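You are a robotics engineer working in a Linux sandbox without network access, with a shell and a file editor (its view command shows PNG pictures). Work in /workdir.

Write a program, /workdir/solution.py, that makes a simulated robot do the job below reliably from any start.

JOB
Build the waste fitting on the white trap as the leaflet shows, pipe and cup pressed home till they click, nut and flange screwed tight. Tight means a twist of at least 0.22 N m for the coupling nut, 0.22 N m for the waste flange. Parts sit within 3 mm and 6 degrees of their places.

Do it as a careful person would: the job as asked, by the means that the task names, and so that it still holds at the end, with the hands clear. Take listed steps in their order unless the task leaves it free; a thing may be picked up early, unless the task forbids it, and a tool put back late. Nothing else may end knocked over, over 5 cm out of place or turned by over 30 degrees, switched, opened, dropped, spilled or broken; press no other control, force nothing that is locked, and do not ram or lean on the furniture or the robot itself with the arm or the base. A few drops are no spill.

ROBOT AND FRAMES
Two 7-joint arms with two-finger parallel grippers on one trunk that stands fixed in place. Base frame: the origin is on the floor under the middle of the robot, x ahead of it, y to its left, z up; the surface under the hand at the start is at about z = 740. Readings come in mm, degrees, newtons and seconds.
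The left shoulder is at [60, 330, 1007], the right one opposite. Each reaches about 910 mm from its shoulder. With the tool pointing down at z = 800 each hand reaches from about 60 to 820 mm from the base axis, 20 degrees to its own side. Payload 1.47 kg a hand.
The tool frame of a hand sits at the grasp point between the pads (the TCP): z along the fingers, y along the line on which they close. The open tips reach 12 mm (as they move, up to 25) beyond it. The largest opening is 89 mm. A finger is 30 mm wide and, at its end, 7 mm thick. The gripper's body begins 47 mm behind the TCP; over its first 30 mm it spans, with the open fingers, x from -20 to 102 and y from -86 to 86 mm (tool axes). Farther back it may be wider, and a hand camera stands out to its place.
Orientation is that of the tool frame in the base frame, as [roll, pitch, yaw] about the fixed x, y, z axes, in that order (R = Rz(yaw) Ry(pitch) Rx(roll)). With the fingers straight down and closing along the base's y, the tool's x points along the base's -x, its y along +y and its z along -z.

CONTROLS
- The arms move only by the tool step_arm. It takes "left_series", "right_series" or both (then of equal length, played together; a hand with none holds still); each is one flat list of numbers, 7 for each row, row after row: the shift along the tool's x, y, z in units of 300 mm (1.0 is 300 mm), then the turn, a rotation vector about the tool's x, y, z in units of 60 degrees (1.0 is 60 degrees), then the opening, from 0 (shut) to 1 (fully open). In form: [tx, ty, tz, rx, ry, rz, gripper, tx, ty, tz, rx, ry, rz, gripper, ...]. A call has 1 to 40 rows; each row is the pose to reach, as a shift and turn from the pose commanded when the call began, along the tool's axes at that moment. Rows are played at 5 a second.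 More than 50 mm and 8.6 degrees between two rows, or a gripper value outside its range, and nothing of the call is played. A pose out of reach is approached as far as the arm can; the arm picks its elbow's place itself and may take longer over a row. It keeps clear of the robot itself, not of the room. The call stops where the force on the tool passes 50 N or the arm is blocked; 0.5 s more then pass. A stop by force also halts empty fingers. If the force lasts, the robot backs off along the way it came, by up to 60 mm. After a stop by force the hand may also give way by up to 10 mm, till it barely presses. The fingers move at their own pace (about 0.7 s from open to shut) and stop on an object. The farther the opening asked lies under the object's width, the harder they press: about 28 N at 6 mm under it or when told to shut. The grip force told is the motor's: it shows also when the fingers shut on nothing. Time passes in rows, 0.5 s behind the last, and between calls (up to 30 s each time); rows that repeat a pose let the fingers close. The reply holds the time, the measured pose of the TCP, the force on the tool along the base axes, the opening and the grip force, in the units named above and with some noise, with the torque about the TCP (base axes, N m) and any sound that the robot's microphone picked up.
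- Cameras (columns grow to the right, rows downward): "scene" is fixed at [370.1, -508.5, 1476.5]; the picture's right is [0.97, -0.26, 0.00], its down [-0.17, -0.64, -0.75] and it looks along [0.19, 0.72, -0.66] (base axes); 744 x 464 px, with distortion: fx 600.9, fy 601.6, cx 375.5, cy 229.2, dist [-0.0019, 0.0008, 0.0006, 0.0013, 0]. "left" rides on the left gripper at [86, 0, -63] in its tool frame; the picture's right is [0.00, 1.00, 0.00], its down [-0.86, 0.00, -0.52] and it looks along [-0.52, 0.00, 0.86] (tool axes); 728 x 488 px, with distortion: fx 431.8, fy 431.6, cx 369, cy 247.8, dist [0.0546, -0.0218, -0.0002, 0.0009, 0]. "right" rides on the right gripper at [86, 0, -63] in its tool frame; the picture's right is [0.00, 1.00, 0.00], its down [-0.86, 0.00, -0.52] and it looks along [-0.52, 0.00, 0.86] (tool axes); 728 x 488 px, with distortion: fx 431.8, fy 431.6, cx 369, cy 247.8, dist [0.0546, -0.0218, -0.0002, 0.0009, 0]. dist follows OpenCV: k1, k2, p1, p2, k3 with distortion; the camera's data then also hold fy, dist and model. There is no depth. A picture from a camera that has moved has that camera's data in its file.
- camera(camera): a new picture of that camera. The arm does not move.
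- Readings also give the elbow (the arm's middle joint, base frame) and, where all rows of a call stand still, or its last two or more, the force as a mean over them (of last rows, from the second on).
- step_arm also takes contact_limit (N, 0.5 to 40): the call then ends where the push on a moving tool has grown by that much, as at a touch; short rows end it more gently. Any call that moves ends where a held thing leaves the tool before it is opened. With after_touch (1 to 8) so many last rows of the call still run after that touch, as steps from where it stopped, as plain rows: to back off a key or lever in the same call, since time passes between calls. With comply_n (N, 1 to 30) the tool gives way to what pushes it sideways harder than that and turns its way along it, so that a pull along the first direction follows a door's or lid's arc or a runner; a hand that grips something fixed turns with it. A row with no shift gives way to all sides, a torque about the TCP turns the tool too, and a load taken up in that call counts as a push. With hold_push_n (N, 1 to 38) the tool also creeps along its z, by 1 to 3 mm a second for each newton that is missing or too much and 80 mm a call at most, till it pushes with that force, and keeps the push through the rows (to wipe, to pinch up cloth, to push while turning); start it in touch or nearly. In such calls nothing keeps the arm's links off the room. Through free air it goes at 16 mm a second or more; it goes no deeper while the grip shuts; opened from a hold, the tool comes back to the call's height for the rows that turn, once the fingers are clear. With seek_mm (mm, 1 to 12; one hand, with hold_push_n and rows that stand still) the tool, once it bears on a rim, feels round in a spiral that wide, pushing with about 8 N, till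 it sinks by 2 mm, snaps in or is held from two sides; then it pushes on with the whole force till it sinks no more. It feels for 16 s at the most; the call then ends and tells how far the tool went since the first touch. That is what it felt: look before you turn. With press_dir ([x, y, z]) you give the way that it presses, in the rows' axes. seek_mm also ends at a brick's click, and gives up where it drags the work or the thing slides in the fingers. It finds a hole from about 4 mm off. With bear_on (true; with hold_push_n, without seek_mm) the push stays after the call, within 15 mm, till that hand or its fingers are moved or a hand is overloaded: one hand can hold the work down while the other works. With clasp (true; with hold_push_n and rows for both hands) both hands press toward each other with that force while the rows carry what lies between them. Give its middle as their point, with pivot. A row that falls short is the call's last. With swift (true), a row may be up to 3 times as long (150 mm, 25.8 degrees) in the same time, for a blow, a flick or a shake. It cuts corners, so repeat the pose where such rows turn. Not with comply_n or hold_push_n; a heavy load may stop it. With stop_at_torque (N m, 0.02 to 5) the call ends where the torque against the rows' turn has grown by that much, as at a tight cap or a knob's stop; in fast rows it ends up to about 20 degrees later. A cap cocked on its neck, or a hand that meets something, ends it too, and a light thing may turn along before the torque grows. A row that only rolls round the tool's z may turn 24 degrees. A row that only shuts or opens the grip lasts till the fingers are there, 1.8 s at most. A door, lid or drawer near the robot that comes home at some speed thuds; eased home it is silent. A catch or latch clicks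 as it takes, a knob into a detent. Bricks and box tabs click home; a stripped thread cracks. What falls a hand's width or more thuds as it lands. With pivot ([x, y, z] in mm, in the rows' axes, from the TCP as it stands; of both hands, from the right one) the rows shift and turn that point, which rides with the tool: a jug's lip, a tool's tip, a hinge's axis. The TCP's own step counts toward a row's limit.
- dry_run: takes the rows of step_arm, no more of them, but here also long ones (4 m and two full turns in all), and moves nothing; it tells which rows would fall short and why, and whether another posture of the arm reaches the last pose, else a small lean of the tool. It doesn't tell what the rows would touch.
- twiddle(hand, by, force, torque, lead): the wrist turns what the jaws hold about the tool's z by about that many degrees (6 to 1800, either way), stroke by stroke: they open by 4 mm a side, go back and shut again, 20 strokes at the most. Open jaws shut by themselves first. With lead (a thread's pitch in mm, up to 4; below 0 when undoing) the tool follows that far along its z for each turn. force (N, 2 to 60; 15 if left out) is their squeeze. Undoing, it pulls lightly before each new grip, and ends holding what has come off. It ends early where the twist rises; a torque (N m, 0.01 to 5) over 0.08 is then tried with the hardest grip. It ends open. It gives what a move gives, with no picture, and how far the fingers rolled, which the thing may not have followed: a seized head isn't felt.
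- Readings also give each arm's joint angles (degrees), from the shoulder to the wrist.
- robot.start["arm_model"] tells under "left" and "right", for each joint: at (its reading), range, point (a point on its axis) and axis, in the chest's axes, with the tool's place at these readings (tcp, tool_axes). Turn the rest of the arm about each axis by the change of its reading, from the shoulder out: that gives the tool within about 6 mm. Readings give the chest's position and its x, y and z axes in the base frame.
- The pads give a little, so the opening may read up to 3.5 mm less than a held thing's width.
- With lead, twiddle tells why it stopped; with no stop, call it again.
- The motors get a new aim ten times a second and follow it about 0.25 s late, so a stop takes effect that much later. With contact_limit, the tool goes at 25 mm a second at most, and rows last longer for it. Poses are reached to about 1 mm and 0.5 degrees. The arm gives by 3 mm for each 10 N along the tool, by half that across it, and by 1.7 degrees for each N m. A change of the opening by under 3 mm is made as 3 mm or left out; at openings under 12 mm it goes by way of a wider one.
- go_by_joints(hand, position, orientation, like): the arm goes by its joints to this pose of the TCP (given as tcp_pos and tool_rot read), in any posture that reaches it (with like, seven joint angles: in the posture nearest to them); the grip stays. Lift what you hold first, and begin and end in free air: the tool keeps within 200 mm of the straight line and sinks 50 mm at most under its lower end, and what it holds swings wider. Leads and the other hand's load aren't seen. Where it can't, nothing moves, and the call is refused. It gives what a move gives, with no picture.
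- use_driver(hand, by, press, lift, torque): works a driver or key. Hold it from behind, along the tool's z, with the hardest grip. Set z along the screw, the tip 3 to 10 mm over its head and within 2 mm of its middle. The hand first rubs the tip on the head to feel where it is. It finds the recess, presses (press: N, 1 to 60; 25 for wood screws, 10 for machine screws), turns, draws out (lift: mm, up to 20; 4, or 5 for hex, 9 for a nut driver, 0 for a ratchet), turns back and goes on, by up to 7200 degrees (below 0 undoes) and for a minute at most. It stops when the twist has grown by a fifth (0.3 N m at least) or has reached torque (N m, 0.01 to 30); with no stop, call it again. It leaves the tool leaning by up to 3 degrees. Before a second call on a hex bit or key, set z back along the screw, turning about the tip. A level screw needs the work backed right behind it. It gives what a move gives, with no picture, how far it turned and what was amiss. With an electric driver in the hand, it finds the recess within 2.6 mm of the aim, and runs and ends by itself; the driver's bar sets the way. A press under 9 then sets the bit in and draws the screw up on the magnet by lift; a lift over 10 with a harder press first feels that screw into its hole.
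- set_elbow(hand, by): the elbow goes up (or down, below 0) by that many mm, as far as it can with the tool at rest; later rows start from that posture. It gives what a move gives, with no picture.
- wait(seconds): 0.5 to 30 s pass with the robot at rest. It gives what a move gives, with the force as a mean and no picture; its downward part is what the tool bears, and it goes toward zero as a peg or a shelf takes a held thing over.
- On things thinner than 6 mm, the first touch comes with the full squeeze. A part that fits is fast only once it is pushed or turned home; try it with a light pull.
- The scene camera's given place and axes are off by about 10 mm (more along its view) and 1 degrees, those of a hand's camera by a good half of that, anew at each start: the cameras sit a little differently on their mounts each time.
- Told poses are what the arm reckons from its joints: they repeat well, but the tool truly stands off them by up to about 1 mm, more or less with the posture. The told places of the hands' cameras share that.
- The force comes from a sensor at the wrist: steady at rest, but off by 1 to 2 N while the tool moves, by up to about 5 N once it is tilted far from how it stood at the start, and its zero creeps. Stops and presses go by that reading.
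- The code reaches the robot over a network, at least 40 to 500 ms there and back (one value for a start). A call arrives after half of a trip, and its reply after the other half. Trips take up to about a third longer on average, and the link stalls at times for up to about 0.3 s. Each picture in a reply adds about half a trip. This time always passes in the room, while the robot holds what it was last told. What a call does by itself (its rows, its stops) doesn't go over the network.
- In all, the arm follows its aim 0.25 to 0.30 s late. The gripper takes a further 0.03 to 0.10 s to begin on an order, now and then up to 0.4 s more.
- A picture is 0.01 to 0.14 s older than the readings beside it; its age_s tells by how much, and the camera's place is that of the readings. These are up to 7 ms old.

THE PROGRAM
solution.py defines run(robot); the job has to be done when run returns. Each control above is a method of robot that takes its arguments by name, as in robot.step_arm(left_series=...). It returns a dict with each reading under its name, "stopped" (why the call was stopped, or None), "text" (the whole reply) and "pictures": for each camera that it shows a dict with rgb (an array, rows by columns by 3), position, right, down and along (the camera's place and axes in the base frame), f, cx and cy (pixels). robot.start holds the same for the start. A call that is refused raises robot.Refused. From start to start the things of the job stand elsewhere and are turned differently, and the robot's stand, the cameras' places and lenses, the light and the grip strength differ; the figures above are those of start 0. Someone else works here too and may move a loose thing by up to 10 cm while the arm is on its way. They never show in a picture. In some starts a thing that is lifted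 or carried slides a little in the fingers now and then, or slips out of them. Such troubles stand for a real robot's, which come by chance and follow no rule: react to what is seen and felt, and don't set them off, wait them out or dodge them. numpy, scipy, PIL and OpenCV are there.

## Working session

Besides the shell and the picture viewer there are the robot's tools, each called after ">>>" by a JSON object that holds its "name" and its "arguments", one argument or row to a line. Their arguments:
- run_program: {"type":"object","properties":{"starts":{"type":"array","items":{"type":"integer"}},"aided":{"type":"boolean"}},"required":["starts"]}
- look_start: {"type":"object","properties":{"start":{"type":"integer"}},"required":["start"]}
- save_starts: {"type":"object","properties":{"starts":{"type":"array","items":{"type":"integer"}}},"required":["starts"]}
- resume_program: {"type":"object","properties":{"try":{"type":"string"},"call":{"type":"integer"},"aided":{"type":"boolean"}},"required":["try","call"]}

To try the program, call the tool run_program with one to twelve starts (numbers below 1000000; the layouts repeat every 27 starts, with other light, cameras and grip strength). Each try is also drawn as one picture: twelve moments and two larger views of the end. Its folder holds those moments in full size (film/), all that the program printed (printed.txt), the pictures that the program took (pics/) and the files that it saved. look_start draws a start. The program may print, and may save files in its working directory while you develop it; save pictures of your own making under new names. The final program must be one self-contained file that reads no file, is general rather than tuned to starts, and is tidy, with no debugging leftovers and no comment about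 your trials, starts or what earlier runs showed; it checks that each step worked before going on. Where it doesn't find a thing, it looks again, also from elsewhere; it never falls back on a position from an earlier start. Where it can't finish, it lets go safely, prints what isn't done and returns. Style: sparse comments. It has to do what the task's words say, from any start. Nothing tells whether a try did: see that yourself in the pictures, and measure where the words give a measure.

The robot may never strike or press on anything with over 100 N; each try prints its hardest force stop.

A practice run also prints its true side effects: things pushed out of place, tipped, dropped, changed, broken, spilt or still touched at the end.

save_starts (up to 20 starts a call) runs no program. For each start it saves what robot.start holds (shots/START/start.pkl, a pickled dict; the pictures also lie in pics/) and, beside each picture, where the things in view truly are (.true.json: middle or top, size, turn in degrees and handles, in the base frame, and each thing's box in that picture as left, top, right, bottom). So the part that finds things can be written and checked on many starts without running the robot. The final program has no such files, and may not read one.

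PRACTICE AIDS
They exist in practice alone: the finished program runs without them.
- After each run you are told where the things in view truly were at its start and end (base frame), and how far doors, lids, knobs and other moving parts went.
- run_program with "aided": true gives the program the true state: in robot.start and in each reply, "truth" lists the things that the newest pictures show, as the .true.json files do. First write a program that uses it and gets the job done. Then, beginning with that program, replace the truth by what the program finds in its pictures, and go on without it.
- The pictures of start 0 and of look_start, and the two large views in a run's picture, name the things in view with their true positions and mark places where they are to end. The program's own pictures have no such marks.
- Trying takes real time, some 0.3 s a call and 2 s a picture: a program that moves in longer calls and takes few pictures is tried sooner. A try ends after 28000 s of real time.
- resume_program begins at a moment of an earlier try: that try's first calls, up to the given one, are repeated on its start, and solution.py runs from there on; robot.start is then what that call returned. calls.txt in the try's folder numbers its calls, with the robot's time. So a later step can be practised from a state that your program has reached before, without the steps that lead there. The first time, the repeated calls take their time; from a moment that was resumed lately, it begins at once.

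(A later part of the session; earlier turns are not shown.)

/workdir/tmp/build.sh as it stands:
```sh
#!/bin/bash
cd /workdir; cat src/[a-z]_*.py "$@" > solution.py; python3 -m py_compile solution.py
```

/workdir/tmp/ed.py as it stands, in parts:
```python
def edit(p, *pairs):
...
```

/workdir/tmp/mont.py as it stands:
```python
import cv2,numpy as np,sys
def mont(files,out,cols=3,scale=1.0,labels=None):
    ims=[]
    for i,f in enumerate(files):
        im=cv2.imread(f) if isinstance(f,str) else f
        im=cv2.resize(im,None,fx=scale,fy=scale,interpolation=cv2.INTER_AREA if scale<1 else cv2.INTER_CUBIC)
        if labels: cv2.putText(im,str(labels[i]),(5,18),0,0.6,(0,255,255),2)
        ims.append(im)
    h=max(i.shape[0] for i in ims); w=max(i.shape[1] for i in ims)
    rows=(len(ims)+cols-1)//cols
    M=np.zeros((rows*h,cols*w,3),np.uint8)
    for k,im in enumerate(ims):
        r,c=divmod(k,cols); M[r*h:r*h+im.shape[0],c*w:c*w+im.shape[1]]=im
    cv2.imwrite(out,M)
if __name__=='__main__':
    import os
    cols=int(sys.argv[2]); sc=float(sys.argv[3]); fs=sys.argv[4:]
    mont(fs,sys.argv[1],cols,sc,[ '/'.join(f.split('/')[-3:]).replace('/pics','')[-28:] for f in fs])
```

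```bash
cd /workdir && cat src/e_plan.py tmp/x_log.py tmp/x_lay.py tmp/summ.py tmp/ed.py
```

```text
# ---------------------------------------------------------------- planning

class Grip(namedtuple("Grip", "width at deep wall", defaults=[0])):
    """width: the jaws' reading on the part; at: where along its axis it is taken; deep: how far the tips pass
    that point; wall: for a ring taken by its wall, how far the TCP stands off its axis."""

    @property
    def ready(self):
        return self.width + (12 if self.wall else 15)

    def place(self, thing, axes):
        return thing.at(self.at) + (self.deep - tip_reach(self.width)) * axes[:, 2]


# grip, stem: how the part is taken, and how when it stands on its head.
# meets, enters, rests, home: its foot's height over the table where it meets the stack, where it is past every
# rim, where it is let go, and when it is seated. press: the opening at which the finger tips bear on its top.
Part = namedtuple("Part", "grip stem meets enters rests home press")
PARTS = {
    "pipe": Part(Grip(31.4, 52, 12), Grip(31.4, 18, 12), 92.5, 0, 70, 66, 21),
    "seal": Part(Grip(11.9, 4, 0, 13.9), None, 138, 0, 136.5, 92.3, 28),
    "nut": Part(Grip(49.7, 13, 9), Grip(49.7, 9, 9), 138, 118, 89.5, 82.5, None),
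    "cup": Part(Grip(54.3, 38, 15), Grip(45.6, 24, 9), 138, 135, 124.4, 123, 39),
    "gasket": Part(Grip(9.2, 4, 0.6, 23.3), None, 168, 0, 166.5, 163, 45),
    "flange": Part(Grip(58.3, 24, 13), Grip(38.6, 8, 8), 172, 165, 158.8, 152, None),
    "plug": Part(Grip(39.7, 24, 9), Grip(29.7, 8, 8), 180, 177, 171, 160, None),
}
RING_LEANS = {"seal": (0,), "gasket": (0, 9)}  # a finger that leans more wedges itself in the ring
HOVER = 60.0
Pose = namedtuple("Pose", "effort hand place axes")


def grip_on(name, thing):
    return PARTS[name].stem if thing.upended and name not in RINGS else PARTS[name].grip


def too_deep(name, held):
    """Whether a ring has slid so far up the fingers that their tips would meet the stack before it does."""
    grip, axes = PARTS[name].grip, swing(held.axis, UP)
    return grip.wall and lowest_tip(axes, grip.width) < (axes @ held.foot)[2] - 2.5


class Planner:
    """Chooses hands and poses that are within reach and clear of everything on the bench."""

    def __init__(self, bench, hands):
        self.bench, self.hands = bench, hands

    def arm_clears(self, hand, joints):
        """Whether forearm and wrist keep well off everything on the bench in this posture."""
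        elbow, _, wrist = hand.chain.forward(joints)[2][3:6]
        return self.bench.room(np.linspace(elbow, wrist, 15) - 20 * UP) > 68

    def rate(self, hand, place, axes, opening, but=None, rises=(0, 30, HOVER)):
        """The pose with a measure of how awkward it is, or None if it cannot be taken from above."""
        if np.linalg.norm(place - 240 * axes[:, 2] - hand.chain.shoulder) > 780:
            return None
        points = hand_points(opening) @ axes.T + place
        room = min((HOUSING @ axes[2]).min() + place[2] - self.bench.table,
                   self.bench.room(np.vstack([points + rise * UP for rise in rises]), but))
        joints = hand.chain.solve(place, axes) if room > 2.5 else None
        if joints is None or hand.chain.solve(place + rises[-1] * UP, axes) is None:
            return None
        if not self.arm_clears(hand, joints):
            return None
        yaw, lean, roll = attitude_of(axes)
        twist = abs(wrap(yaw - hand.chain.azimuth(place)))
        effort = 2 * np.hypot(lean, roll) + 0.05 * twist + 0.3 * max(0, 60 - joints[3]) + 0.15 * max(0, 22 - room) ** 2
        return Pose(effort, hand, place, axes)

    @staticmethod
    def easiest(poses):
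        return sorted(filter(None, poses), key=lambda pose: pose.effort)

    def grasps(self, name, thing, leans, grip=None):
        grip, poses = grip or grip_on(name, thing), []
        if grip.wall and thing.lying:
            return []
        yaws = (bearing(thing.axis), bearing(-thing.axis)) if abs(thing.axis[2]) < 0.96 else range(0, 360, 15)
        for yaw, lean, aside, hand in product(yaws, leans, {grip.wall, -grip.wall}, self.hands):
            axes = attitude(yaw, lean)
            place = grip.place(thing, axes) + aside * axes[:, 1]
            if grip.wall:
                place[2] -= 15 * abs(axes[2, 0])  # both corners of a leaning finger have to be inside the ring
            for clear in (0.5,) if grip.wall else (2, 8.5):
                place[2] = max(place[2], thing.lowest + clear - lowest_tip(axes, grip.ready))
                if pose := self.rate(hand, place, axes, grip.ready, name):
                    poses.append(pose)
                    break
        return self.easiest(poses)

    def settings(self, hand, name, held):
        """The poses in which the hand holds the part upright on the stack."""
        if held.axis[2] > -0.6 or too_deep(name, held):
            return []
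        turns = [turn(UP * yaw) @ swing(held.axis, UP) for yaw in range(0, 360, 15)]
        foot = hand.trap.at(PARTS[name].rests + 12)
        return self.easiest(self.rate(hand, foot - axes @ held.foot, axes, PARTS[name].grip.ready, name)
                            for axes in turns)

    def grasp_for_stack(self, name, thing):
        """A grasp from which the same hand can set the part on the stack, or None."""
        if thing.upended or self.bench.covers(thing):
            return None
        grasps, plans = self.grasps(name, thing, (45, 32) if thing.lying else RING_LEANS.get(name, (0, 10, 20))), []
        for hand in self.hands:
            tried = set()
            for grasp in (grasp for grasp in grasps if grasp.hand is hand):
                held = thing.into(grasp.place, grasp.axes)
                kind = tuple(np.round(held.foot / 3))
                if kind not in tried:
                    tried.add(kind)
                    plans += [grasp._replace(effort=grasp.effort + setting.effort)
                              for setting in self.settings(hand, name, held)[:1]]
        return next(iter(self.easiest(plans)), None)

    def any_grasp(self, name, thing):
        leans = RING_LEANS.get(name, (0, 10, 20, 30, -15))
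        return None if self.bench.covers(thing) else next(iter(self.grasps(name, thing, leans)), None)

    def pushes(self, name, thing, way):
        """The poses from which shut fingers push the part that way."""
        behind, poses = np.max((thing.middle - thing.world(thing.shape.points)) @ way), []
        heights = (3, 8) if not PARTS[name].grip.wall else (1.4 * thing.shape.radius if thing.lying else 2,)
        for twist, lean, clear, hand in product(range(0, 360, 45), (0, 25, 45), heights, self.hands):
            axes = attitude(bearing(way) + twist, lean)
            tips = hand_points(0)[:40] @ axes.T
            spot = thing.middle - (behind + np.ptp(tips @ way) / 2 + 8) * way - tips.mean(0)
            poses.append(self.rate(hand, np.r_[spot[:2], thing.lowest + clear - lowest_tip(axes, 0)], axes, 0))
        return self.easiest(poses)

    def nudges(self, name, thing):
        """Ways (pose, openings before and during the stroke, stroke) to get the part into the open, best first."""
        points, grip, plans = thing.world(thing.shape.points) + 6 * UP, grip_on(name, thing), []
        grasps = self.grasps(name, thing, (0, 15, 30, 45, 58, -15, -30))
        across = Grip(2 * thing.shape.radius, grip.at + 10, 14)
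        pinches = self.grasps(name, thing, (0, 20, -20), across) if grip.wall else []
        for way in (heading(bearing(thing.axis) + a) for a in range(0, 360, 15)):
            draws = [pose for pose in grasps if not grip.wall or (pose.place - thing.middle) @ way > 0.6 * grip.wall]
            means = ((self.pushes(name, thing, way), (0, 0), 200 * abs(np.cross(thing.axis, way)[2])),
                     (draws, (grip.ready, grip.ready if grip.wall else 0), 40),
                     (pinches, (across.ready, 0.6 * across.width), 60 - 400 * np.hypot(*thing.axis[:2])))
            for stroke, (poses, openings, cost) in product((50 * way, 25 * way), means):
                rooms = [self.bench.room(points + share * stroke, name) for share in (0, 0.3, 0.6, 1)]
                goal = thing.moved(stroke - 6 * way)
                if min(rooms) < min(rooms[0], 3) - 1 or goal.middle[0] < 330:
                    continue
                free = (pose for pose in poses if all(
                    self.rate(pose.hand, pose.place + share * stroke, pose.axes, openings[0], name)
                    for share in (1, 0.6, 0.3)))
                if pose := next(free, None):
                    cost += 400 * (self.any_grasp(name, goal) is None) + 4 * max(0, goal.middle[0] - 750)
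                    cost += 6 * self.bench.covers(goal) - 4 * rooms[-1]
                    plans.append((pose.effort + cost, pose, openings, stroke))
        if not plans:
            raise Trouble("no hand can get at it")
        return [plan[1:] for plan in sorted(plans, key=lambda plan: plan[0])]

    def laying(self, hand, name, held, axes, handy=True):
        """A pose that lays the held part down at a free spot; if handy, where it can be taken for the stack."""
        spots = [np.array([x, y, self.bench.table]) for x in range(420, 661, 40) for y in range(-320, 361, 40)]
        for spot in sorted(spots, key=lambda spot: np.linalg.norm(spot - hand.place)):
            if not self.bench.is_free(spot, name):
                continue
            turns = [turn(UP * yaw) @ axes for yaw in range(0, 360, 20)]
            laid = [held.out_of(spot, axes).put_on(spot) for axes in turns]
            poses = self.easiest(self.rate(hand, thing.foot - axes @ held.foot, axes, hand.opening + 15, name)
                                 for thing, axes in zip(laid, turns))
            for pose in poses[:8 if laid[0].lying else 1]:
                thing = held.out_of(pose.place, pose.axes)
                if not handy or all(self.grasp_for_stack(name, thing.moved(6 * heading(a))) for a in (0, 120, 240)):
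                    return pose
        if handy:
            return self.laying(hand, name, held, axes, False)
        raise Trouble("there is no room to lay it down")

    def over_stack(self, height, hover, opening, preferred, ahead=0):
        """An upright pose with the finger tips at that height of the stack, of the preferred hand if it can."""
        for hand in sorted(self.hands, key=lambda hand: hand is not preferred):
            pose = self.rate(hand, hand.trap.at(height + tip_reach(opening)),
                             attitude(hand.chain.azimuth(hand.trap.foot) + ahead), opening, rises=(hover,))
            if pose:
                return pose
        raise Trouble("the stack is out of reach")

    def route(self, hand, place, axes, but):
        """Waypoints that take the hand and its load to the pose, over all that is in the way."""
        points = hand_points(max(hand.asked, hand.opening))
        if hand.held is not None:
            points = np.vstack([points, hand.held.world(hand.held.shape.points)])

        def room(pose):
            world = points @ pose[1].T + pose[0]
            return min(self.bench.room(world, but), world[:, 2].min() - self.bench.table)

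        start, goal = (hand.place, hand.axes), (place, axes)
        at_ends = min(room(start), room(goal)) - 1
        for margin, level in product((18, 7), np.arange(max(hand.place[2], place[2]), 1180, 20)):
            first, last = (hand.chain.within_reach(np.r_[end[:2], level], turned) for end, turned in (start, goal))
            across = [hand.chain.within_reach(*pose) for pose in hand.path(first, [last])[2:-1:3]] + [last]
            waypoints = [first, *across, goal]
            postures = (hand.chain.solve(*pose) for pose in hand.path(first, across)[:-1])
            if (min(map(room, hand.path(first, across, 12))) >= margin
                    and min(map(room, hand.path(start, waypoints, 12))) >= min(margin, at_ends)
                    and all(joints is None or self.arm_clears(hand, joints) for joints in postures)):
                return waypoints
        raise Trouble("there is no free way for the hand")


# ---- dev logging
np.set_printoptions(precision=1, suppress=True, linewidth=200)
STATE = {'name': None, 'truth': {}, 'clock': 0}
import builtins
LOGF = open('log.txt', 'w')
def log(*a): builtins.print('%4d' % STATE['clock'], *a, file=LOGF, flush=True)
def print(*a): log('!!', *a); builtins.print('%d' % STATE['clock'], *a)
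_note = Hand.note
def _loud(self, reply):
    STATE['clock'] = reply['clock']
    extra = [l for l in reply['text'].split('\n') if not l.startswith(('left_', 'right_', 'chest', 'clock', 'left joints', 'right joints')) and 'as much as was asked' not in l and 'stops so far' not in l]
    if extra and reply['clock'] > 0: log('  >>', [e.split('; the commanded')[0][:200] for e in extra])
    return _note(self, reply)
Hand.note = _loud
def _look(self):
    reply = self.robot.camera(camera=self.side)
    STATE['truth'] = {t['name'].split()[-1]: t for t in reply.get('truth') or []}
    return View(reply['pictures'][self.side], self.mount, (self.place, self.axes, self.opening))
Hand.look = _look
def vs_truth(thing):
    t = STATE['truth'].get(STATE['name'])
    return '' if t is None or thing is None else 'err %s tilt %.0f/%s' % (thing.middle - t['centre'], angle_between(thing.axis, UP), t['tilt'])
def wrapm(cls, fn, before=None, after=None):
    old = getattr(cls, fn)
    def new(self, *a, **k):
        if before: before(self, *a, **k)
        r = old(self, *a, **k)
        if after: after(self, r, *a, **k)
        return r
    setattr(cls, fn, new)
_fit = View.fit
def _fit2(self, *a, **k):
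    r = _fit(self, *a, **k); STATE.setdefault('sup', []).append(round(r[1], 2)); return r
View.fit = _fit2
def tell(h): return '%s %s %s w%.1f F%s' % (h.side[0], h.place, attitude_of(h.axes).round(), h.opening, h.force)
wrapm(Job, 'fit', lambda j, n: (STATE.update(name=n), log('==', n)))
wrapm(Job, 'calibrate', after=lambda j, r, h: log('calib', h.side, h.mount, h.trap.foot))
wrapm(Bench, 'update', after=lambda b, r, *a: log('loose', ' '.join('%s(%d,%d%s)' % (n, *t.middle[:2], '' if t.axis[2] > .8 else ',t%.0f b%.0f' % (angle_between(t.axis, UP), bearing(t.axis))) for n, t in b.loose.items())))
wrapm(Job, 'take', lambda j, n, g: log('take', g.hand.side, g.place, attitude_of(g.axes).round(), 'effort %.0f' % g.effort))
wrapm(Job, 'check_load', lambda j, h: STATE.update(was=h.held), lambda j, r, h: log('  load', h.held.middle - STATE['was'].middle, 'turn %.1f' % angle_between(h.held.axis, STATE['was'].axis), STATE['sup'][-2:], 'w', h.opening, vs_truth(h.load)))
wrapm(Job, 'on_stack', after=lambda j, r, h, n: log('  stack', r and r.foot - h.trap.foot, STATE['sup'][-1], vs_truth(r)))
wrapm(Job, 'let_go', lambda j, h, n: log('  let go', tell(h), h.held and h.load.foot - h.trap.foot))
wrapm(Job, 'lay_down', lambda j, h, n, *a, **k: log('lay down'))
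wrapm(Hand, 'push', after=lambda h, r, f, *a, **k: f > 2 and log('  push', f, k or '', 'tips', h.tips - h.trap.foot, 'w', h.opening, h.force))
wrapm(Hand, 'repose', lambda h, *a: STATE['clock'] > 10 and log('  repose', h.joints.round()))

import pickle
def _dump(j, n):
    T = lambda t: t and (t.foot, t.axes)
    pickle.dump(dict(mount=[h.mount for h in j.hands], traps=[T(h.trap) for h in j.hands], trap=T(j.bench.trap), table=j.bench.table, leaflet=j.bench.leaflet,
                     loose={k: T(t) for k, t in j.bench.loose.items()}, built={k: T(t) for k, t in j.bench.built.items()}, active=j.hands.index(j.active)), open('state_%s.pkl' % n, 'wb'))
    log('state', n, 'after call', STATE['calls'])
wrapm(Job, 'complete', _dump)
def restore(robot, path):
    d = pickle.load(open(path, 'rb')); j = Job(robot)
    for h, m, t in zip(j.hands, d['mount'], d['traps']): h.mount, h.trap = m, Thing(TRAP, *t)
    j.bench.trap, j.bench.table, j.bench.leaflet = Thing(TRAP, *d['trap']), d['table'], d['leaflet']
    j.bench.loose = {k: Thing(SHAPES[k], *t) for k, t in d['loose'].items()}
    j.bench.built = {k: Thing(SHAPES[k], *t) for k, t in d['built'].items()}
    j.active = j.hands[d['active']]
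    return j
STATE['calls'] = 0
def _count(*a, **k): STATE['calls'] += 1
wrapm(Hand, 'look', _count)
wrapm(Hand, 'note', lambda h, r: r is not h.robot.start and _count())
wrapm(Hand, 'gauge', after=lambda h, r, w: log('  gauge', w, '->', h.opening, 'asked %.1f' % h.asked))
def _jaws_after(h, r, w):
    if w == 0 and h.level(h.tips) < 70: log('  shut w', h.opening, 'low corner %.1f' % h.level(h.place + lowest_tip(h.axes, h.opening) * UP), h.force)
wrapm(Hand, 'jaws', after=_jaws_after)
def _shift_after(h, r, by, *a, **k):
    if k.get('contact_limit') == 2: log('  touch', r, 'low corner %.1f' % h.level(h.place + lowest_tip(h.axes, h.opening) * UP), h.force)
wrapm(Hand, 'shift', after=_shift_after)
wrapm(Bench, 'perched', after=lambda b, r, *a: r[1] > 0.35 and log('  perched %.2f' % r[1], r[0].middle - b.trap.foot, vs_truth(r[0])))
wrapm(Bench, 'sight', after=lambda b, r, *a: STATE.update(sc=STATE.get('sc', [])[-3:] + [round(float(r[1]), 2)]))
wrapm(Job, 'confirm', lambda j, n: STATE.update(was=j.bench.loose[n]), lambda j, r, n: log('  confirm', r, 'turned %.0f' % angle_between(STATE['was'].axis, j.bench.loose[n].axis), STATE['sc'][-2:], vs_truth(j.bench.loose[n])))
wrapm(Job, 'hand_over', lambda j, h, n: log('hand over'))
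wrapm(Job, 'nudge', lambda j, n: log('nudge'))

wrapm(Hand, 'play', after=lambda h, r, *a, **k: list(k) == ['hold_push_n'] and log('  wipe', k, h.tips - h.trap.foot, h.opening, h.force))
def run(robot):
    j = Job(robot); j.prepare(); out = []
    for name in RINGS:
        STATE['name'] = name; log('==', name)
        for rep in range(4 if name == 'seal' else 2):
            try:
                if not j.holder:
                    j.search(name, j.bench.last_seen[name])
                    j.take(name, j.planner.any_grasp(name, j.bench.loose[name]))
                hand = j.holder
                j.travel(hand, *hand.home); j.check_load(hand); w = hand.opening
                j.lay_down(hand, name, False); j.bench.last_seen[name] = j.bench.loose[name].middle
                out.append('%s w%.1f ok' % (name, w))
            except (Trouble, robot.Refused) as e: out.append('%s %s' % (name, e)); j.active.shift(40 * UP); j.upset.add(name)
        if j.holder: break
        for share in (0.8, 0.65):
            try:
                j.search(name, j.bench.last_seen[name])
                thing = j.bench.loose[name]; grip = Grip(2 * thing.shape.radius, 4, 3)
                g = j.planner.grasps(name, thing, (0,), grip)[0]; hand = g.hand; hand.asked = grip.ready
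                j.travel(hand, g.place + 40 * UP, g.axes); hand.glide((g.place, g.axes), step=4, contact_limit=4)
                hand.jaws(grip.width * share); w = hand.opening; tip = hand.level(hand.tips); hand.look()
                hand.shift(12 * UP, step=4); hand.look(); z = STATE['truth'][name]['centre'][2]
                hand.shift(-10 * UP, step=4); hand.jaws(grip.ready); hand.shift(40 * UP)
                out.append('pinch %s w%.1f tip%.1f z%s' % (share, w, tip, z))
            except (Trouble, robot.Refused) as e: out.append('pinch %s' % e)
    builtins.print(' | '.join(out))
"""summ.py RUNPREFIX : anomalies in the logs"""
import sys,glob,re
for d in sorted(glob.glob('/workdir/runs/%s_*'%sys.argv[1]),key=lambda d:int(d.split('start')[1])):
    name=None; out=[]; last={}
    for l in open(d+'/log.txt'):
        t=l[:4].strip(); b=l[5:].rstrip()
        if b.startswith('=='): name=b[3:]
        if 'seek' in b: out.append(f'{t} {name} seek')
        if b.startswith('lay down'): out.append(f'{t} {name} lay')
        if b.startswith('  >>') and not re.search(r"heard: snap'\]|fingers rolled: 10\d\d.*rose to the torque|left the tool|push on the tool|contact",b): out.append(f'{t} {name} {b[5:150]}')
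        m=re.match(r'  push (\d+)',b)
        if m: last[name]=max(last.get(name,0),int(m[1]))
        if b.startswith('  stack [') :
            v=[float(x) for x in b[9:].split(']')[0].split()]; last[name+'z']=v[2]
        if b.startswith('  load') and name:
            m=re.search(r'turn ([\d.]+) \[([\d.]+), ([\d.]+)\]',b)
            if m and (float(m[1])>5 or max(float(m[2]),float(m[3]))<0.5): out.append(f'{t} {name} {b[2:90]}')
    print(d.split('/')[-1],' '.join('%s %sN %s'%(n[:2],last.get(n,''),last.get(n+'z')) for n in 'pipe seal nut cup gasket flange plug'.split()))
    for o in out: print('     ',o)
def edit(p, *pairs):
    p='/workdir/src/'+p; s=open(p).read()
    for pair in pairs:
        if len(pair)==3:
            a,b,new=pair; assert s.count(a)==1,(p,s.count(a),a); i=s.index(a); j=s.index(b,i); s=s[:i]+new+s[j:]
        else:
            a,b=pair; assert s.count(a)==1,(p,s.count(a),a); s=s.replace(a,b)
    open(p,'w').write(s)
```

```bash
cd /workdir && grep -h "wipe" runs/089_*/log.txt | head -60
```

```text
 127   wipe {'hold_push_n': 5} [-179.7 -426.4    3.5] 21.6 [-0.4 -0.6  3.6]
 129   wipe {'hold_push_n': 9} [-178.2 -420.3    0.1] 22.8 [-1.5 -2.6  7.9]
 131   wipe {'hold_push_n': 14} [-176.6 -415.     0.3] 23.2 [-2.1 -5.3 12.9]
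 134   wipe {'hold_push_n': 20} [-174.4 -405.9    0.1] 18.0 [-3.2 -2.1 18.7]
 179   wipe {'hold_push_n': 5} [-177.8 -427.7    0.2] 22.0 [-0.1 -2.6  4. ]
 181   wipe {'hold_push_n': 9} [-177.1 -420.5    0.1] 22.0 [-2.1 -3.5  9.8]
 183   wipe {'hold_push_n': 14} [-176.4 -411.4   -0.5] 22.0 [-2.1  0.3 12.2]
 186   wipe {'hold_push_n': 20} [-176.2 -405.2    0.1] 18.8 [-4.6 -2.6 20.7]
 230   wipe {'hold_push_n': 5} [-178.2 -426.7    3.2] 21.6 [ 0.  -1.5  3.7]
 232   wipe {'hold_push_n': 9} [-177.6 -420.8    0.3] 22.8 [-2.2 -3.3  8.8]
 234   wipe {'hold_push_n': 14} [-176.9 -417.     0.1] 24.0 [-3.  -9.6 14.2]
 237   wipe {'hold_push_n': 20} [-176.3 -408.5   -0.1] 22.4 [-4.7 -6.9 21.1]
 284   wipe {'hold_push_n': 5} [-178.7 -426.4    2.7] 21.6 [ 0.1 -1.2  3.4]
 286   wipe {'hold_push_n': 9} [-178.4 -420.7    0.1] 22.8 [-2.3 -4.2  9.1]
 288   wipe {'hold_push_n': 14} [-177.3 -415.     0.1] 23.6 [-1.5 -6.7 13.2]
 290   wipe {'hold_push_n': 20} [-177.  -405.3   -0.1] 28.1 [-4.2 -1.7 20.7]
 385   wipe {'hold_push_n': 5} [ -17.4 -438.5   -0.1] 18.4 [-0.3 -3.4  4.7]
 387   wipe {'hold_push_n': 9} [ -17.  -432.9    0.1] 18.8 [-0.6 -5.1  7.9]
 389   wipe {'hold_push_n': 14} [ -17.5 -422.    -0.4] 19.2 [-1.9 -1.5 11.8]
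 391   wipe {'hold_push_n': 20} [ -17.8 -418.3   -0.1] 19.6 [-6.  -5.7 21.1]
 439   wipe {'hold_push_n': 5} [ -19.4 -438.2   -0. ] 19.2 [-1.5 -3.1  5.3]
 441   wipe {'hold_push_n': 9} [ -18.1 -428.5   -0. ] 18.4 [-1.1 -1.2  7.6]
 443   wipe {'hold_push_n': 14} [ -17.8 -427.3   -0. ] 19.6 [-2.8 -7.5 12.9]
 445   wipe {'hold_push_n': 20} [ -17.1 -414.4   -0.4] 19.2 [-4.7 -0.9 18.3]
 136   wipe {'hold_push_n': 5} [-179.  -463.1    4.1] 21.6 [-0.5  0.9  4.1]
 138   wipe {'hold_push_n': 9} [-177.6 -469.5    0.8] 22.8 [-2.3  2.8  8.8]
 140   wipe {'hold_push_n': 14} [-175.6 -474.3    0.6] 23.5 [-2.4  6.8 13.7]
 142   wipe {'hold_push_n': 20} [-173.7 -484.3    0.1] 32.4 [-4.3  1.4 18.9]
 186   wipe {'hold_push_n': 5} [-178.1 -463.3    3.9] 22.1 [0.4 0.7 3.3]
 188   wipe {'hold_push_n': 9} [-178.2 -469.2    0.5] 22.8 [-1.2  2.4  8.4]
 190   wipe {'hold_push_n': 14} [-177.4 -473.7    0.6] 23.3 [-2.3  7.  13.1]
 190   wipe {'hold_push_n': 20} [-177.2 -477.3    0.8] 22.1 [-0.5 -0.3  1.3]
 232   wipe {'hold_push_n': 5} [-179.3 -463.     2.4] 22.1 [0.4 0.6 3. ]
 234   wipe {'hold_push_n': 9} [-179.  -469.     0.4] 22.8 [-1.1  3.9  8.3]
 237   wipe {'hold_push_n': 14} [-178.3 -476.7    0.1] 21.6 [-3.2  1.9 15.4]
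 238   wipe {'hold_push_n': 20} [-178.4 -479.6    0.8] 21.6 [-0.6  0.3  1.4]
 280   wipe {'hold_push_n': 5} [-178.  -462.3    3. ] 22.1 [-0.2  0.5  2.9]
 282   wipe {'hold_push_n': 9} [-177.9 -467.7    0.7] 22.3 [-1.8  4.8  9.2]
 285   wipe {'hold_push_n': 14} [-177.3 -477.6    0.8] 15.6 [-2.8 -0.1 15.1]
 287   wipe {'hold_push_n': 20} [-177.2 -484.6    0.4] 18.0 [-4.6  0.5 20.3]
 368   wipe {'hold_push_n': 5} [-175.7  193.4    0.3] 19.2 [-0.5 -2.9  5. ]
 370   wipe {'hold_push_n': 9} [-176.3  199.6    0.3] 19.9 [ 0.  -5.2  8.6]
 372   wipe {'hold_push_n': 14} [-177.   208.1    0.2] 18.7 [-1.6 -2.4 14.2]
 374   wipe {'hold_push_n': 20} [-177.7  214.9    0.1] 19.7 [-3.9 -3.9 20.6]
 415   wipe {'hold_push_n': 5} [-182.8  226.2    0.4] 18.7 [-1.4  2.4  4.6]
 417   wipe {'hold_push_n': 9} [-181.3  220.2    0.3] 19.2 [-1.7  3.7  7.2]
 418   wipe {'hold_push_n': 14} [-179.1  214.8    0.4] 19.7 [-4.   7.5 14.3]
 421   wipe {'hold_push_n': 20} [-176.   204.2    0.3] 11.5 [-3.2  0.  16.7]
 121   wipe {'hold_push_n': 5} [-229.1 -312.6    3. ] 22.1 [0.  0.3 4.2]
 123   wipe {'hold_push_n': 9} [-228.2 -318.2    0.3] 23.1 [-1.1  3.6  8.9]
 124   wipe {'hold_push_n': 14} [-227.2 -322.9    0. ] 23.1 [-2.3  7.9 13.3]
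 125   wipe {'hold_push_n': 20} [-227.9 -325.3    0.6] 22.1 [-1.1 -0.2  2. ]
 169   wipe {'hold_push_n': 5} [-228.2 -312.9    2.2] 22.1 [-0.8  0.2  5.4]
 170   wipe {'hold_push_n': 9} [-227.5 -319.1    0.4] 22.9 [-0.4  3.7  8.5]
 172   wipe {'hold_push_n': 14} [-226.6 -323.5    0.3] 23.5 [-2.5  7.3 15.8]
 174   wipe {'hold_push_n': 20} [-226.3 -328.6    0.2] 24.4 [-2.4 11.2 19.9]
 219   wipe {'hold_push_n': 5} [-228.3 -312.8    3.4] 22.1 [-0.8  0.2  5.4]
 220   wipe {'hold_push_n': 9} [-227.8 -318.5    0.5] 23.1 [-2.   3.4  9. ]
 222   wipe {'hold_push_n': 14} [-227.1 -324.4    0.3] 22.9 [-1.4  6.7 13.3]
 223   wipe {'hold_push_n': 20} [-227.1 -326.4    0.5] 21.2 [-1.  -0.1  1.9]
```

```bash
cd /workdir/tmp && python3 -c "
from ed import edit
edit('f_job.py',('for force in (5, 9, 14, 20):','for force in (5, 9, 11):'))" && cd .. && tmp/build.sh tmp/x_log.py tmp/x_lay.py
```

```text
(no output)
```

>>> {"name": "run_program", "arguments": {
  "starts": [230,231,223,234],
  "aided": true
}}

```text
start 230: the program ran to its end; ended at 452 s after 272 calls; force stops 0; side effects: none; picture: runs/092_start230/film.png
truly, at the start (base frame, mm): pipe seal middle [496.0, 194.0, 744.0], turned 169.0 degrees; waste gasket middle [693.0, 47.0, 744.0], turned 70.0 degrees; basin plug middle [752.0, -102.0, 755.0], turned -120.0 degrees; tail pipe middle [416.0, 197.0, 756.0], turned -91.0 degrees; coupling nut middle [482.0, 81.0, 751.0], turned 17.0 degrees; waste cup middle [638.0, -98.0, 762.0], turned -113.0 degrees; waste flange middle [587.0, -215.0, 754.0], turned -28.0 degrees
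truly, at the end (base frame, mm): pipe seal middle [422.0, -339.0, 744.0], turned 166.0 degrees; waste gasket middle [423.0, 376.0, 744.0], turned 102.0 degrees; waste cup middle [638.0, -98.0, 762.0], turned -113.0 degrees
seal w11.5 ok | seal w10.8 ok | seal w11.5 ok | seal w11.5 ok | pinch 0.8 w31.9 tip1.2 z744.0 | pinch 0.65 w26.4 tip0.4 z751.0 | gasket w9.6 ok | gasket w9.6 ok | pinch 0.8 w45.1 tip0.5 z745.0 | pinch 0.65 w35.5 tip0.1 z755.0

start 231: the program ran to its end; ended at 440 s after 277 calls; force stops 0; side effects: none; picture: runs/092_start231/film.png
truly, at the start (base frame, mm): pipe seal middle [552.0, -9.0, 744.0], turned -93.0 degrees; waste gasket middle [634.0, -167.0, 744.0], turned 172.0 degrees; basin plug middle [673.0, -285.0, 755.0], turned 38.0 degrees; tail pipe middle [747.0, 221.0, 756.0], turned -139.0 degrees; coupling nut middle [550.0, -82.0, 751.0], turned -116.0 degrees; waste cup middle [684.0, 138.0, 762.0], turned -172.0 degrees; waste flange middle [439.0, -32.0, 754.0], turned -65.0 degrees
truly, at the end (base frame, mm): pipe seal middle [421.0, -338.0, 744.0], turned -143.0 degrees; waste gasket middle [542.0, -333.0, 744.0], turned 133.0 degrees; basin plug middle [673.0, -285.0, 755.0], turned 38.0 degrees; tail pipe middle [747.0, 221.0, 756.0], turned -139.0 degrees; coupling nut middle [550.0, -82.0, 751.0], turned -116.0 degrees; waste cup middle [684.0, 138.0, 762.0], turned -172.0 degrees; waste flange middle [439.0, -32.0, 754.0], turned -65.0 degrees
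seal w11.5 ok | seal w10.7 ok | seal w11.5 ok | seal w11.5 ok | pinch 0.8 w31.9 tip0.9 z744.0 | pinch 0.65 w26.5 tip0.6 z744.0 | gasket w9.2 ok | gasket w9.2 ok | pinch 0.8 w45.6 tip0.8 z748.0 | pinch 0.65 w36.3 tip1.1 z756.0

start 223: the program ran to its end; ended at 456 s after 261 calls; force stops 0; side effects: none; picture: runs/092_start223/film.png
truly, at the start (base frame, mm): pipe seal middle [538.0, -33.0, 744.0], turned 121.0 degrees; waste gasket middle [443.0, 113.0, 744.0], turned 151.0 degrees; basin plug middle [552.0, -147.0, 755.0], turned -155.0 degrees; tail pipe middle [526.0, 138.0, 756.0], turned 55.0 degrees; coupling nut middle [499.0, 380.0, 751.0], turned 77.0 degrees; waste cup middle [529.0, -239.0, 762.0], turned 150.0 degrees; waste flange middle [680.0, -66.0, 754.0], turned -9.0 degrees
truly, at the end (base frame, mm): pipe seal middle [423.0, -299.0, 744.0], turned 91.0 degrees; waste gasket middle [578.0, -335.0, 744.0], turned 74.0 degrees; tail pipe middle [526.0, 138.0, 756.0], turned 55.0 degrees; coupling nut middle [499.0, 380.0, 751.0], turned 77.0 degrees; waste cup middle [529.0, -239.0, 762.0], turned 150.0 degrees; tape measure middle [950.0, -400.0, 773.0], turned -115.0 degrees
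seal it slipped out of the fingers | seal w11.6 ok | seal w11.2 ok | seal w10.8 ok | pinch 0.8 w32.8 tip0.8 z750.0 | pinch 0.65 w26.8 tip0.5 z744.0 | gasket it slipped out of the fingers | gasket w8.8 ok | pinch 0.8 w46.0 tip0.4 z748.0 | pinch 0.65 w36.0 tip0.7 z755.0

start 234: the program ran to its end; ended at 938 s after 466 calls; force stops 0; side effects: none; picture: runs/092_start234/film.png
truly, at the start (base frame, mm): pipe seal middle [598.0, 297.0, 744.0], turned 71.0 degrees; waste gasket middle [660.0, -409.0, 744.0], turned 47.0 degrees; basin plug middle [597.0, -229.0, 755.0], turned -52.0 degrees; tail pipe middle [604.0, 167.0, 756.0], turned 29.0 degrees; coupling nut middle [490.0, -35.0, 751.0], turned -56.0 degrees; waste cup middle [444.0, 99.0, 762.0], turned -32.0 degrees; waste flange middle [709.0, -200.0, 754.0], turned 117.0 degrees
truly, at the end (base frame, mm): waste gasket middle [424.0, -336.0, 744.0], turned 45.0 degrees; basin plug middle [597.0, -229.0, 755.0], turned -52.0 degrees; tail pipe middle [604.0, 167.0, 756.0], turned 29.0 degrees; coupling nut middle [490.0, -35.0, 751.0], turned -56.0 degrees; waste cup middle [444.0, 99.0, 762.0], turned -32.0 degrees; waste flange middle [709.0, -200.0, 754.0], turned 117.0 degrees
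seal it is no longer where it was | seal w11.5 ok | seal it slipped out of the fingers | seal it is not to be found | pinch it is not to be found | pinch it is not to be found | gasket w8.7 ok | gasket w8.7 ok | pinch 0.8 w45.5 tip0.7 z744.0 | pinch 0.65 w35.6 tip0.8 z744.0
```

```bash
cd /workdir && cut -c1-220 runs/092_start234/log.txt | head -70; cat tmp/at.py; ls runs/092_start234/pics | wc -l
```

```text
  43 calib left [ -0.2  -4.7 -10.8   0.3   0.1   0.3] [599.6   0.2 739.6]
  63 calib right [ -0.2  -3.3 -11.6  -0.3   0.4  -0.1] [599.8   0.4 739.6]
  63 loose pipe(603,167,t90 b127) seal(597,298) cup(443,98) nut(488,-34) gasket(661,-407) plug(597,-228) flange(709,-199)
  63 == seal
  77   repose [  4.  41.  42.  76. -27.  73. -96.]
  84   repose [ 37. -34. -41. 131. -22.  78.   6.]
  88 loose seal(598,297) cup(444,98) pipe(604,168,t90 b127) nut(488,-34) gasket(661,-407) plug(597,-228) flange(709,-199)
  88 take left [598.3 311.6 768.5] [ 0. -0.  0.] effort 0
  99 loose cup(443,98) seal(560,259) pipe(604,168,t90 b127) nut(488,-34) gasket(661,-407) plug(597,-228) flange(709,-199)
 104   confirm True turned 0 [0.31, 0.27] err [-0.5  0.2 -0.3] tilt 0/0
 104 take left [555.9 245.7 768.6] [-15.  -0.   0.] effort 0
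 114   touch True low corner 0.8 [-0.3  0.   0.3]
 118   shut w 11.5 low corner 4.6 [-0.2 -0.2  0.1]
 120   load [-0.1  0.5  0.4] turn 0.5 [0.81, 0.81] w 11.5 err [-1.2 -0.4 -0.4] tilt 1/0
 123   load [-0.4 -0.1  0.2] turn 0.1 [0.82, 0.83] w 11.5 err [-0.9 -0.2 -0.2] tilt 0/0
 123 lay down
 131   let go l [421.3 346.7 769.3] [ 5.  0. -0.] w11.5 F[-0.1 -0.3  0.4] [-179.9  359.9    0.4]
 133   push 4  tips [-178.4  346.5    4.7] w 11.5 [-0.7 -0.1  3. ]
 137   wipe {'hold_push_n': 5} [-179.1  353.3    3.9] 22.1 [-0.2 -0.1  2.6]
 138   wipe {'hold_push_n': 9} [-179.6  358.9    0.6] 22.8 [-1.4 -2.9  9.6]
 140   wipe {'hold_push_n': 11} [-179.7  365.8    0.5] 22.3 [-2.5 -3.9 12.2]
 145   shut w 0.0 low corner 24.9 [-0.3  0.  -0.2]
 149 loose seal(415,378) cup(443,98) pipe(604,168,t90 b127) nut(488,-34) gasket(661,-407) plug(597,-228) flange(709,-199)
 151   confirm True turned 0 [0.34, 0.32] err [-0.2  0.3 -0.3] tilt 0/0
 151 take left [412.2 391.8 768.5] [15. -0.  0.] effort 0
 161   touch True low corner 1.0 [-0.6  0.1  0. ]
 167   shut w 12.0 low corner 5.2 [-0.2  0.   0.3]
 168   load [0.1 0.  0.7] turn 0.5 [0.82, 0.82] w 12.0 err [ 0.1 -0.2  0.1] tilt 1/0
 171   load [-0.3  0.  -0.1] turn 0.2 [0.86, 0.87] w 11.5 err [-0.2 -0.3 -0.3] tilt 1/0
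 171 lay down
 173   >> ['heard: thud', 'stopped in row 6 (left hand): the held thing left the tool']
 176 loose cup(443,98) pipe(604,168,t90 b127) nut(488,-34) gasket(661,-407) plug(597,-228) flange(709,-199)
 180   repose [-38. -42.  49. 138.  10.  70.  79.]
 187 loose pipe(603,168,t90 b127) cup(444,99) nut(488,-34) gasket(661,-407) plug(597,-228) flange(709,-199)
 190   repose [ 48. -74. -59. 135. -39.  84. -51.]
 218 loose pipe(604,167,t90 b127) nut(489,-33) cup(443,98) gasket(660,-408) plug(598,-227) flange(708,-199)
 255 loose pipe(604,167,t90 b127) gasket(660,-408) cup(443,98) nut(489,-35) plug(597,-229) flange(709,-199)
 285 loose nut(488,-35) pipe(603,168,t90 b127) gasket(661,-407) cup(443,99) flange(709,-199) plug(597,-229)
 318   repose [ 22.  53. -30.  57.  11.  57.  37.]
 326   repose [-14.   3.  36. 128.  22.  36. -60.]
 357   repose [ 45. -39. -46. 130. -28.  80.  11.]
 366   repose [ -6.   2.  43. 128. -28.  38.  64.]
 386   repose [ 14. -28. -24. 132. -11.  74.  -4.]
 390 loose nut(488,-35) pipe(603,168,t90 b127) gasket(661,-407) cup(443,99) flange(709,-199) plug(597,-229)
 394   repose [-40. -44.  51. 138.  12.  70.  77.]
 401 loose pipe(603,168,t90 b127) cup(443,99) nut(488,-35) gasket(661,-407) flange(709,-199) plug(597,-229)
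 404   repose [ 49. -74. -59. 135. -40.  85. -50.]
 430 loose pipe(603,167,t90 b127) nut(488,-34) cup(443,98) gasket(660,-407) plug(597,-228) flange(709,-199)
 470 loose pipe(604,168,t90 b127) gasket(660,-408) cup(444,99) nut(488,-35) plug(597,-228) flange(708,-199)
 500 loose pipe(604,168,t90 b127) nut(488,-34) gasket(660,-408) cup(443,99) flange(709,-199) plug(597,-228)
 537   repose [ 18. -28. -27. 131. -13.  74.  -3.]
 557   repose [-18.  48.  41.  71. -19.  52. -32.]
 575   repose [ 57. -11. -35. 140.  17.  34. -57.]
 581   repose [ 26. -30. -33. 132. -17.  75.   1.]
 599 loose pipe(604,168,t90 b127) nut(488,-34) gasket(660,-408) cup(443,99) flange(709,-199) plug(597,-228)
 603   repose [-19. -32.  36. 138.  -5.  69.  92.]
 609 loose pipe(603,169,t90 b127) cup(443,99) nut(488,-34) gasket(660,-408) flange(709,-199) plug(597,-228)
 612   repose [ 48. -74. -59. 135. -39.  85. -51.]
 639 loose pipe(604,167,t90 b127) nut(488,-33) cup(443,98) gasket(662,-408) flange(710,-199) plug(597,-228)
 676 loose pipe(604,168,t90 b127) gasket(660,-407) cup(443,99) nut(488,-35) flange(708,-198) plug(596,-229)
 705 loose pipe(603,167,t90 b127) nut(488,-35) gasket(661,-407) cup(443,98) flange(709,-199) plug(597,-228)
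 747   repose [ 24. -30. -32. 132. -16.  75.   0.]
 754   repose [ -5.   4.  44. 127. -29.  38.  65.]
 774   repose [ 26. -30. -33. 131. -16.  76.   1.]
 799 == gasket
 813 loose gasket(660,-408) plug(597,-229) flange(708,-199) pipe(603,167,t90 b127) nut(488,-35) cup(443,98)
 813 take right [ 660.1 -384.9  767.8] [ 0. -0.  0.] effort 0
 825   touch True low corner 0.8 [-0.8 -0.8  0.8]
 830   shut w 9.2 low corner 4.3 [-1.  -0.8  0.4]
 832   load [-0.6 -0.1  0.6] turn 0.3 [0.8, 0.8] w 8.7 err [-0.7  0.4  0.1] tilt 0/0
"""at.py out cols x0,y0,x1,y1 scale run:time ...  montage of the pictures taken nearest to these times"""
import sys,glob,cv2; sys.path.insert(0,'/workdir/tmp')
from mont import mont
def pic(run,t):
    d=glob.glob('/workdir/runs/'+run)[0]
    fs=[f for f in sorted(glob.glob(d+'/pics/*.png')) if not f.split('/')[-1].startswith('000')]
    calls=[float(l.split()[1]) for l in open(d+'/calls.txt') if 'camera' in l]
    calls=calls[-len(fs):] if len(calls)>len(fs) else calls
    k=min(range(len(calls)),key=lambda k:abs(calls[k]-t)); return fs[k],calls[k]
if __name__=='__main__':
    x0,y0,x1,y1=map(int,sys.argv[3].split(',')); ims=[];lab=[]
    for a in sys.argv[5:]:
        r,t=a.split(':'); f,tt=pic(r,float(t)); ims.append(cv2.imread(f)[y0:y1,x0:x1]); lab.append('%s %.0f %s'%(r[-6:],tt,f.split('/')[-1][:5]))
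    mont(ims,sys.argv[1],int(sys.argv[2]),float(sys.argv[4]),lab)
306
```

View /workdir/runs/092_start234/film.png

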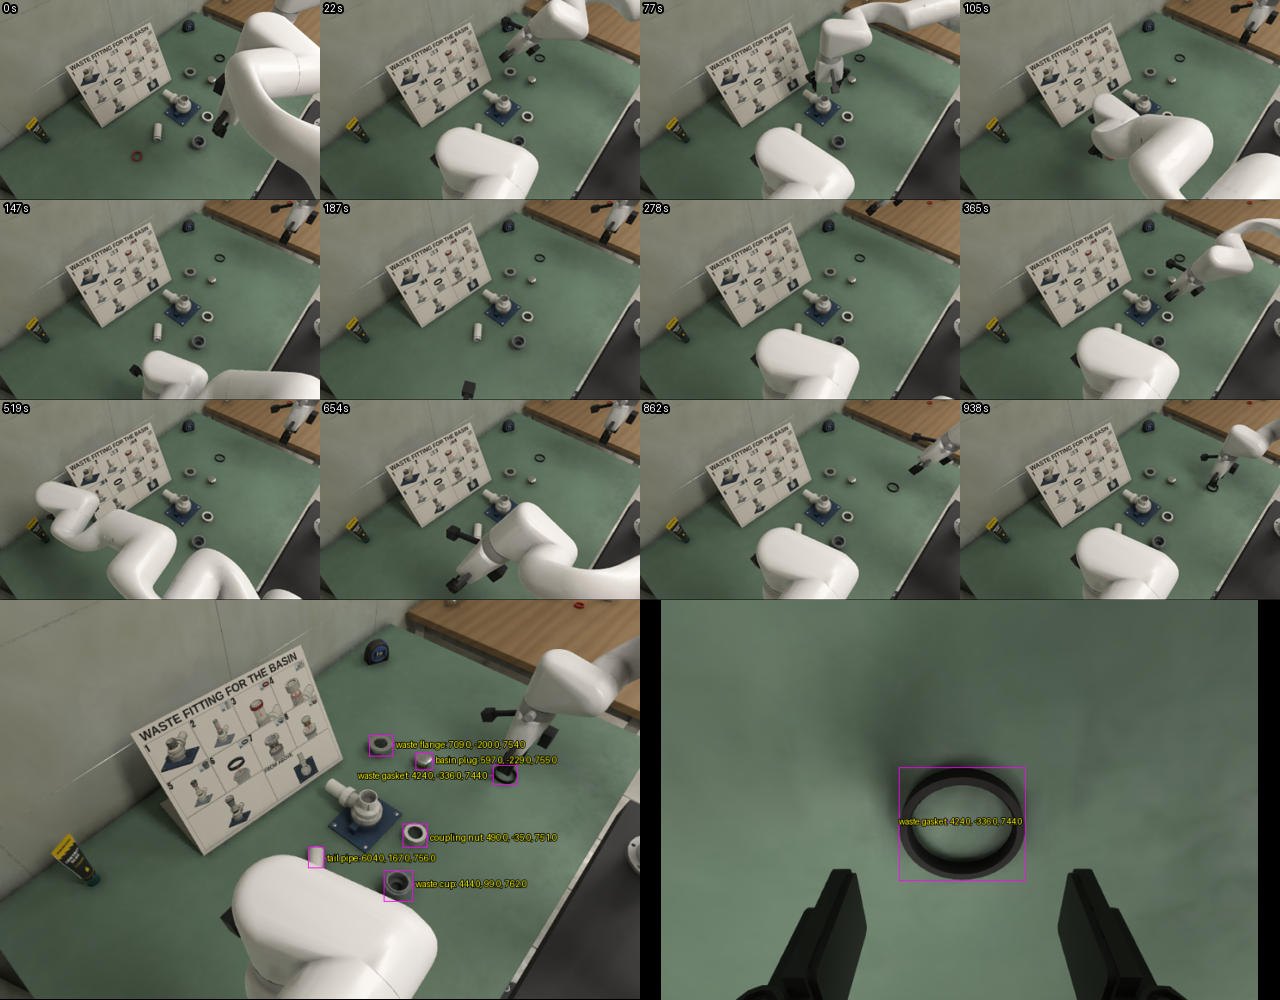

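```bash
cd /workdir && grep camera runs/092_start234/calls.txt | awk '{printf "%s ", $2}' | cut -c1-900; echo; python3 tmp/at.py tmp/m.png 4 0,0,728,488 0.5 092_start234:171 092_start234:176 092_start234:182 092_start234:187 092_start234:196 092_start234:199 092_start234:202 092_start234:205 092_start234:222 092_start234:225 092_start234:228 092_start234:258
```

```text
7.8 9.7 12.1 14.1 18.2 20.2 22.5 24.6 33.3 38.1 43.1 53.7 58.5 63.4 88.9 93.8 96.4 99.9 104.6 106.5 109.0 120.3 124.1 149.0 152.0 153.7 156.2 168.8 171.4 176.8 180.0 187.5 197.2 199.2 201.6 203.7 208.0 209.9 213.0 214.9 233.0 235.7 238.0 240.7 245.8 247.8 250.3 253.0 261.9 264.6 267.7 270.4 274.9 277.6 280.1 282.8 304.1 307.2 324.9 330.9 343.0 346.0 365.2 371.5 390.5 393.7 401.2 411.2 413.3 415.6 417.6 421.7 423.6 425.9 428.0 445.7 448.4 451.4 454.1 459.4 462.1 465.2 467.9 476.9 479.6 482.8 485.4 489.3 492.0 495.1 497.8 518.9 522.6 543.6 546.6 562.7 565.8 586.5 589.5 599.2 602.4 609.5 619.3 621.4 623.9 626.6 630.8 632.7 635.0 636.9 654.3 657.0 659.4 662.1 666.5 669.2 671.5 673.6 683.6 685.7 688.0 689.9 694.4 697.1 700.2 702.9 727.8 730.8 753.3 758.8 780.2 783.3 797.0 800.0 813.7 818.3 820.7 832.4 836.2 861.7 865.7 868.3 880.6 883.6 908.9 916.7 918.0 924.5 932.4 933.8 
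```

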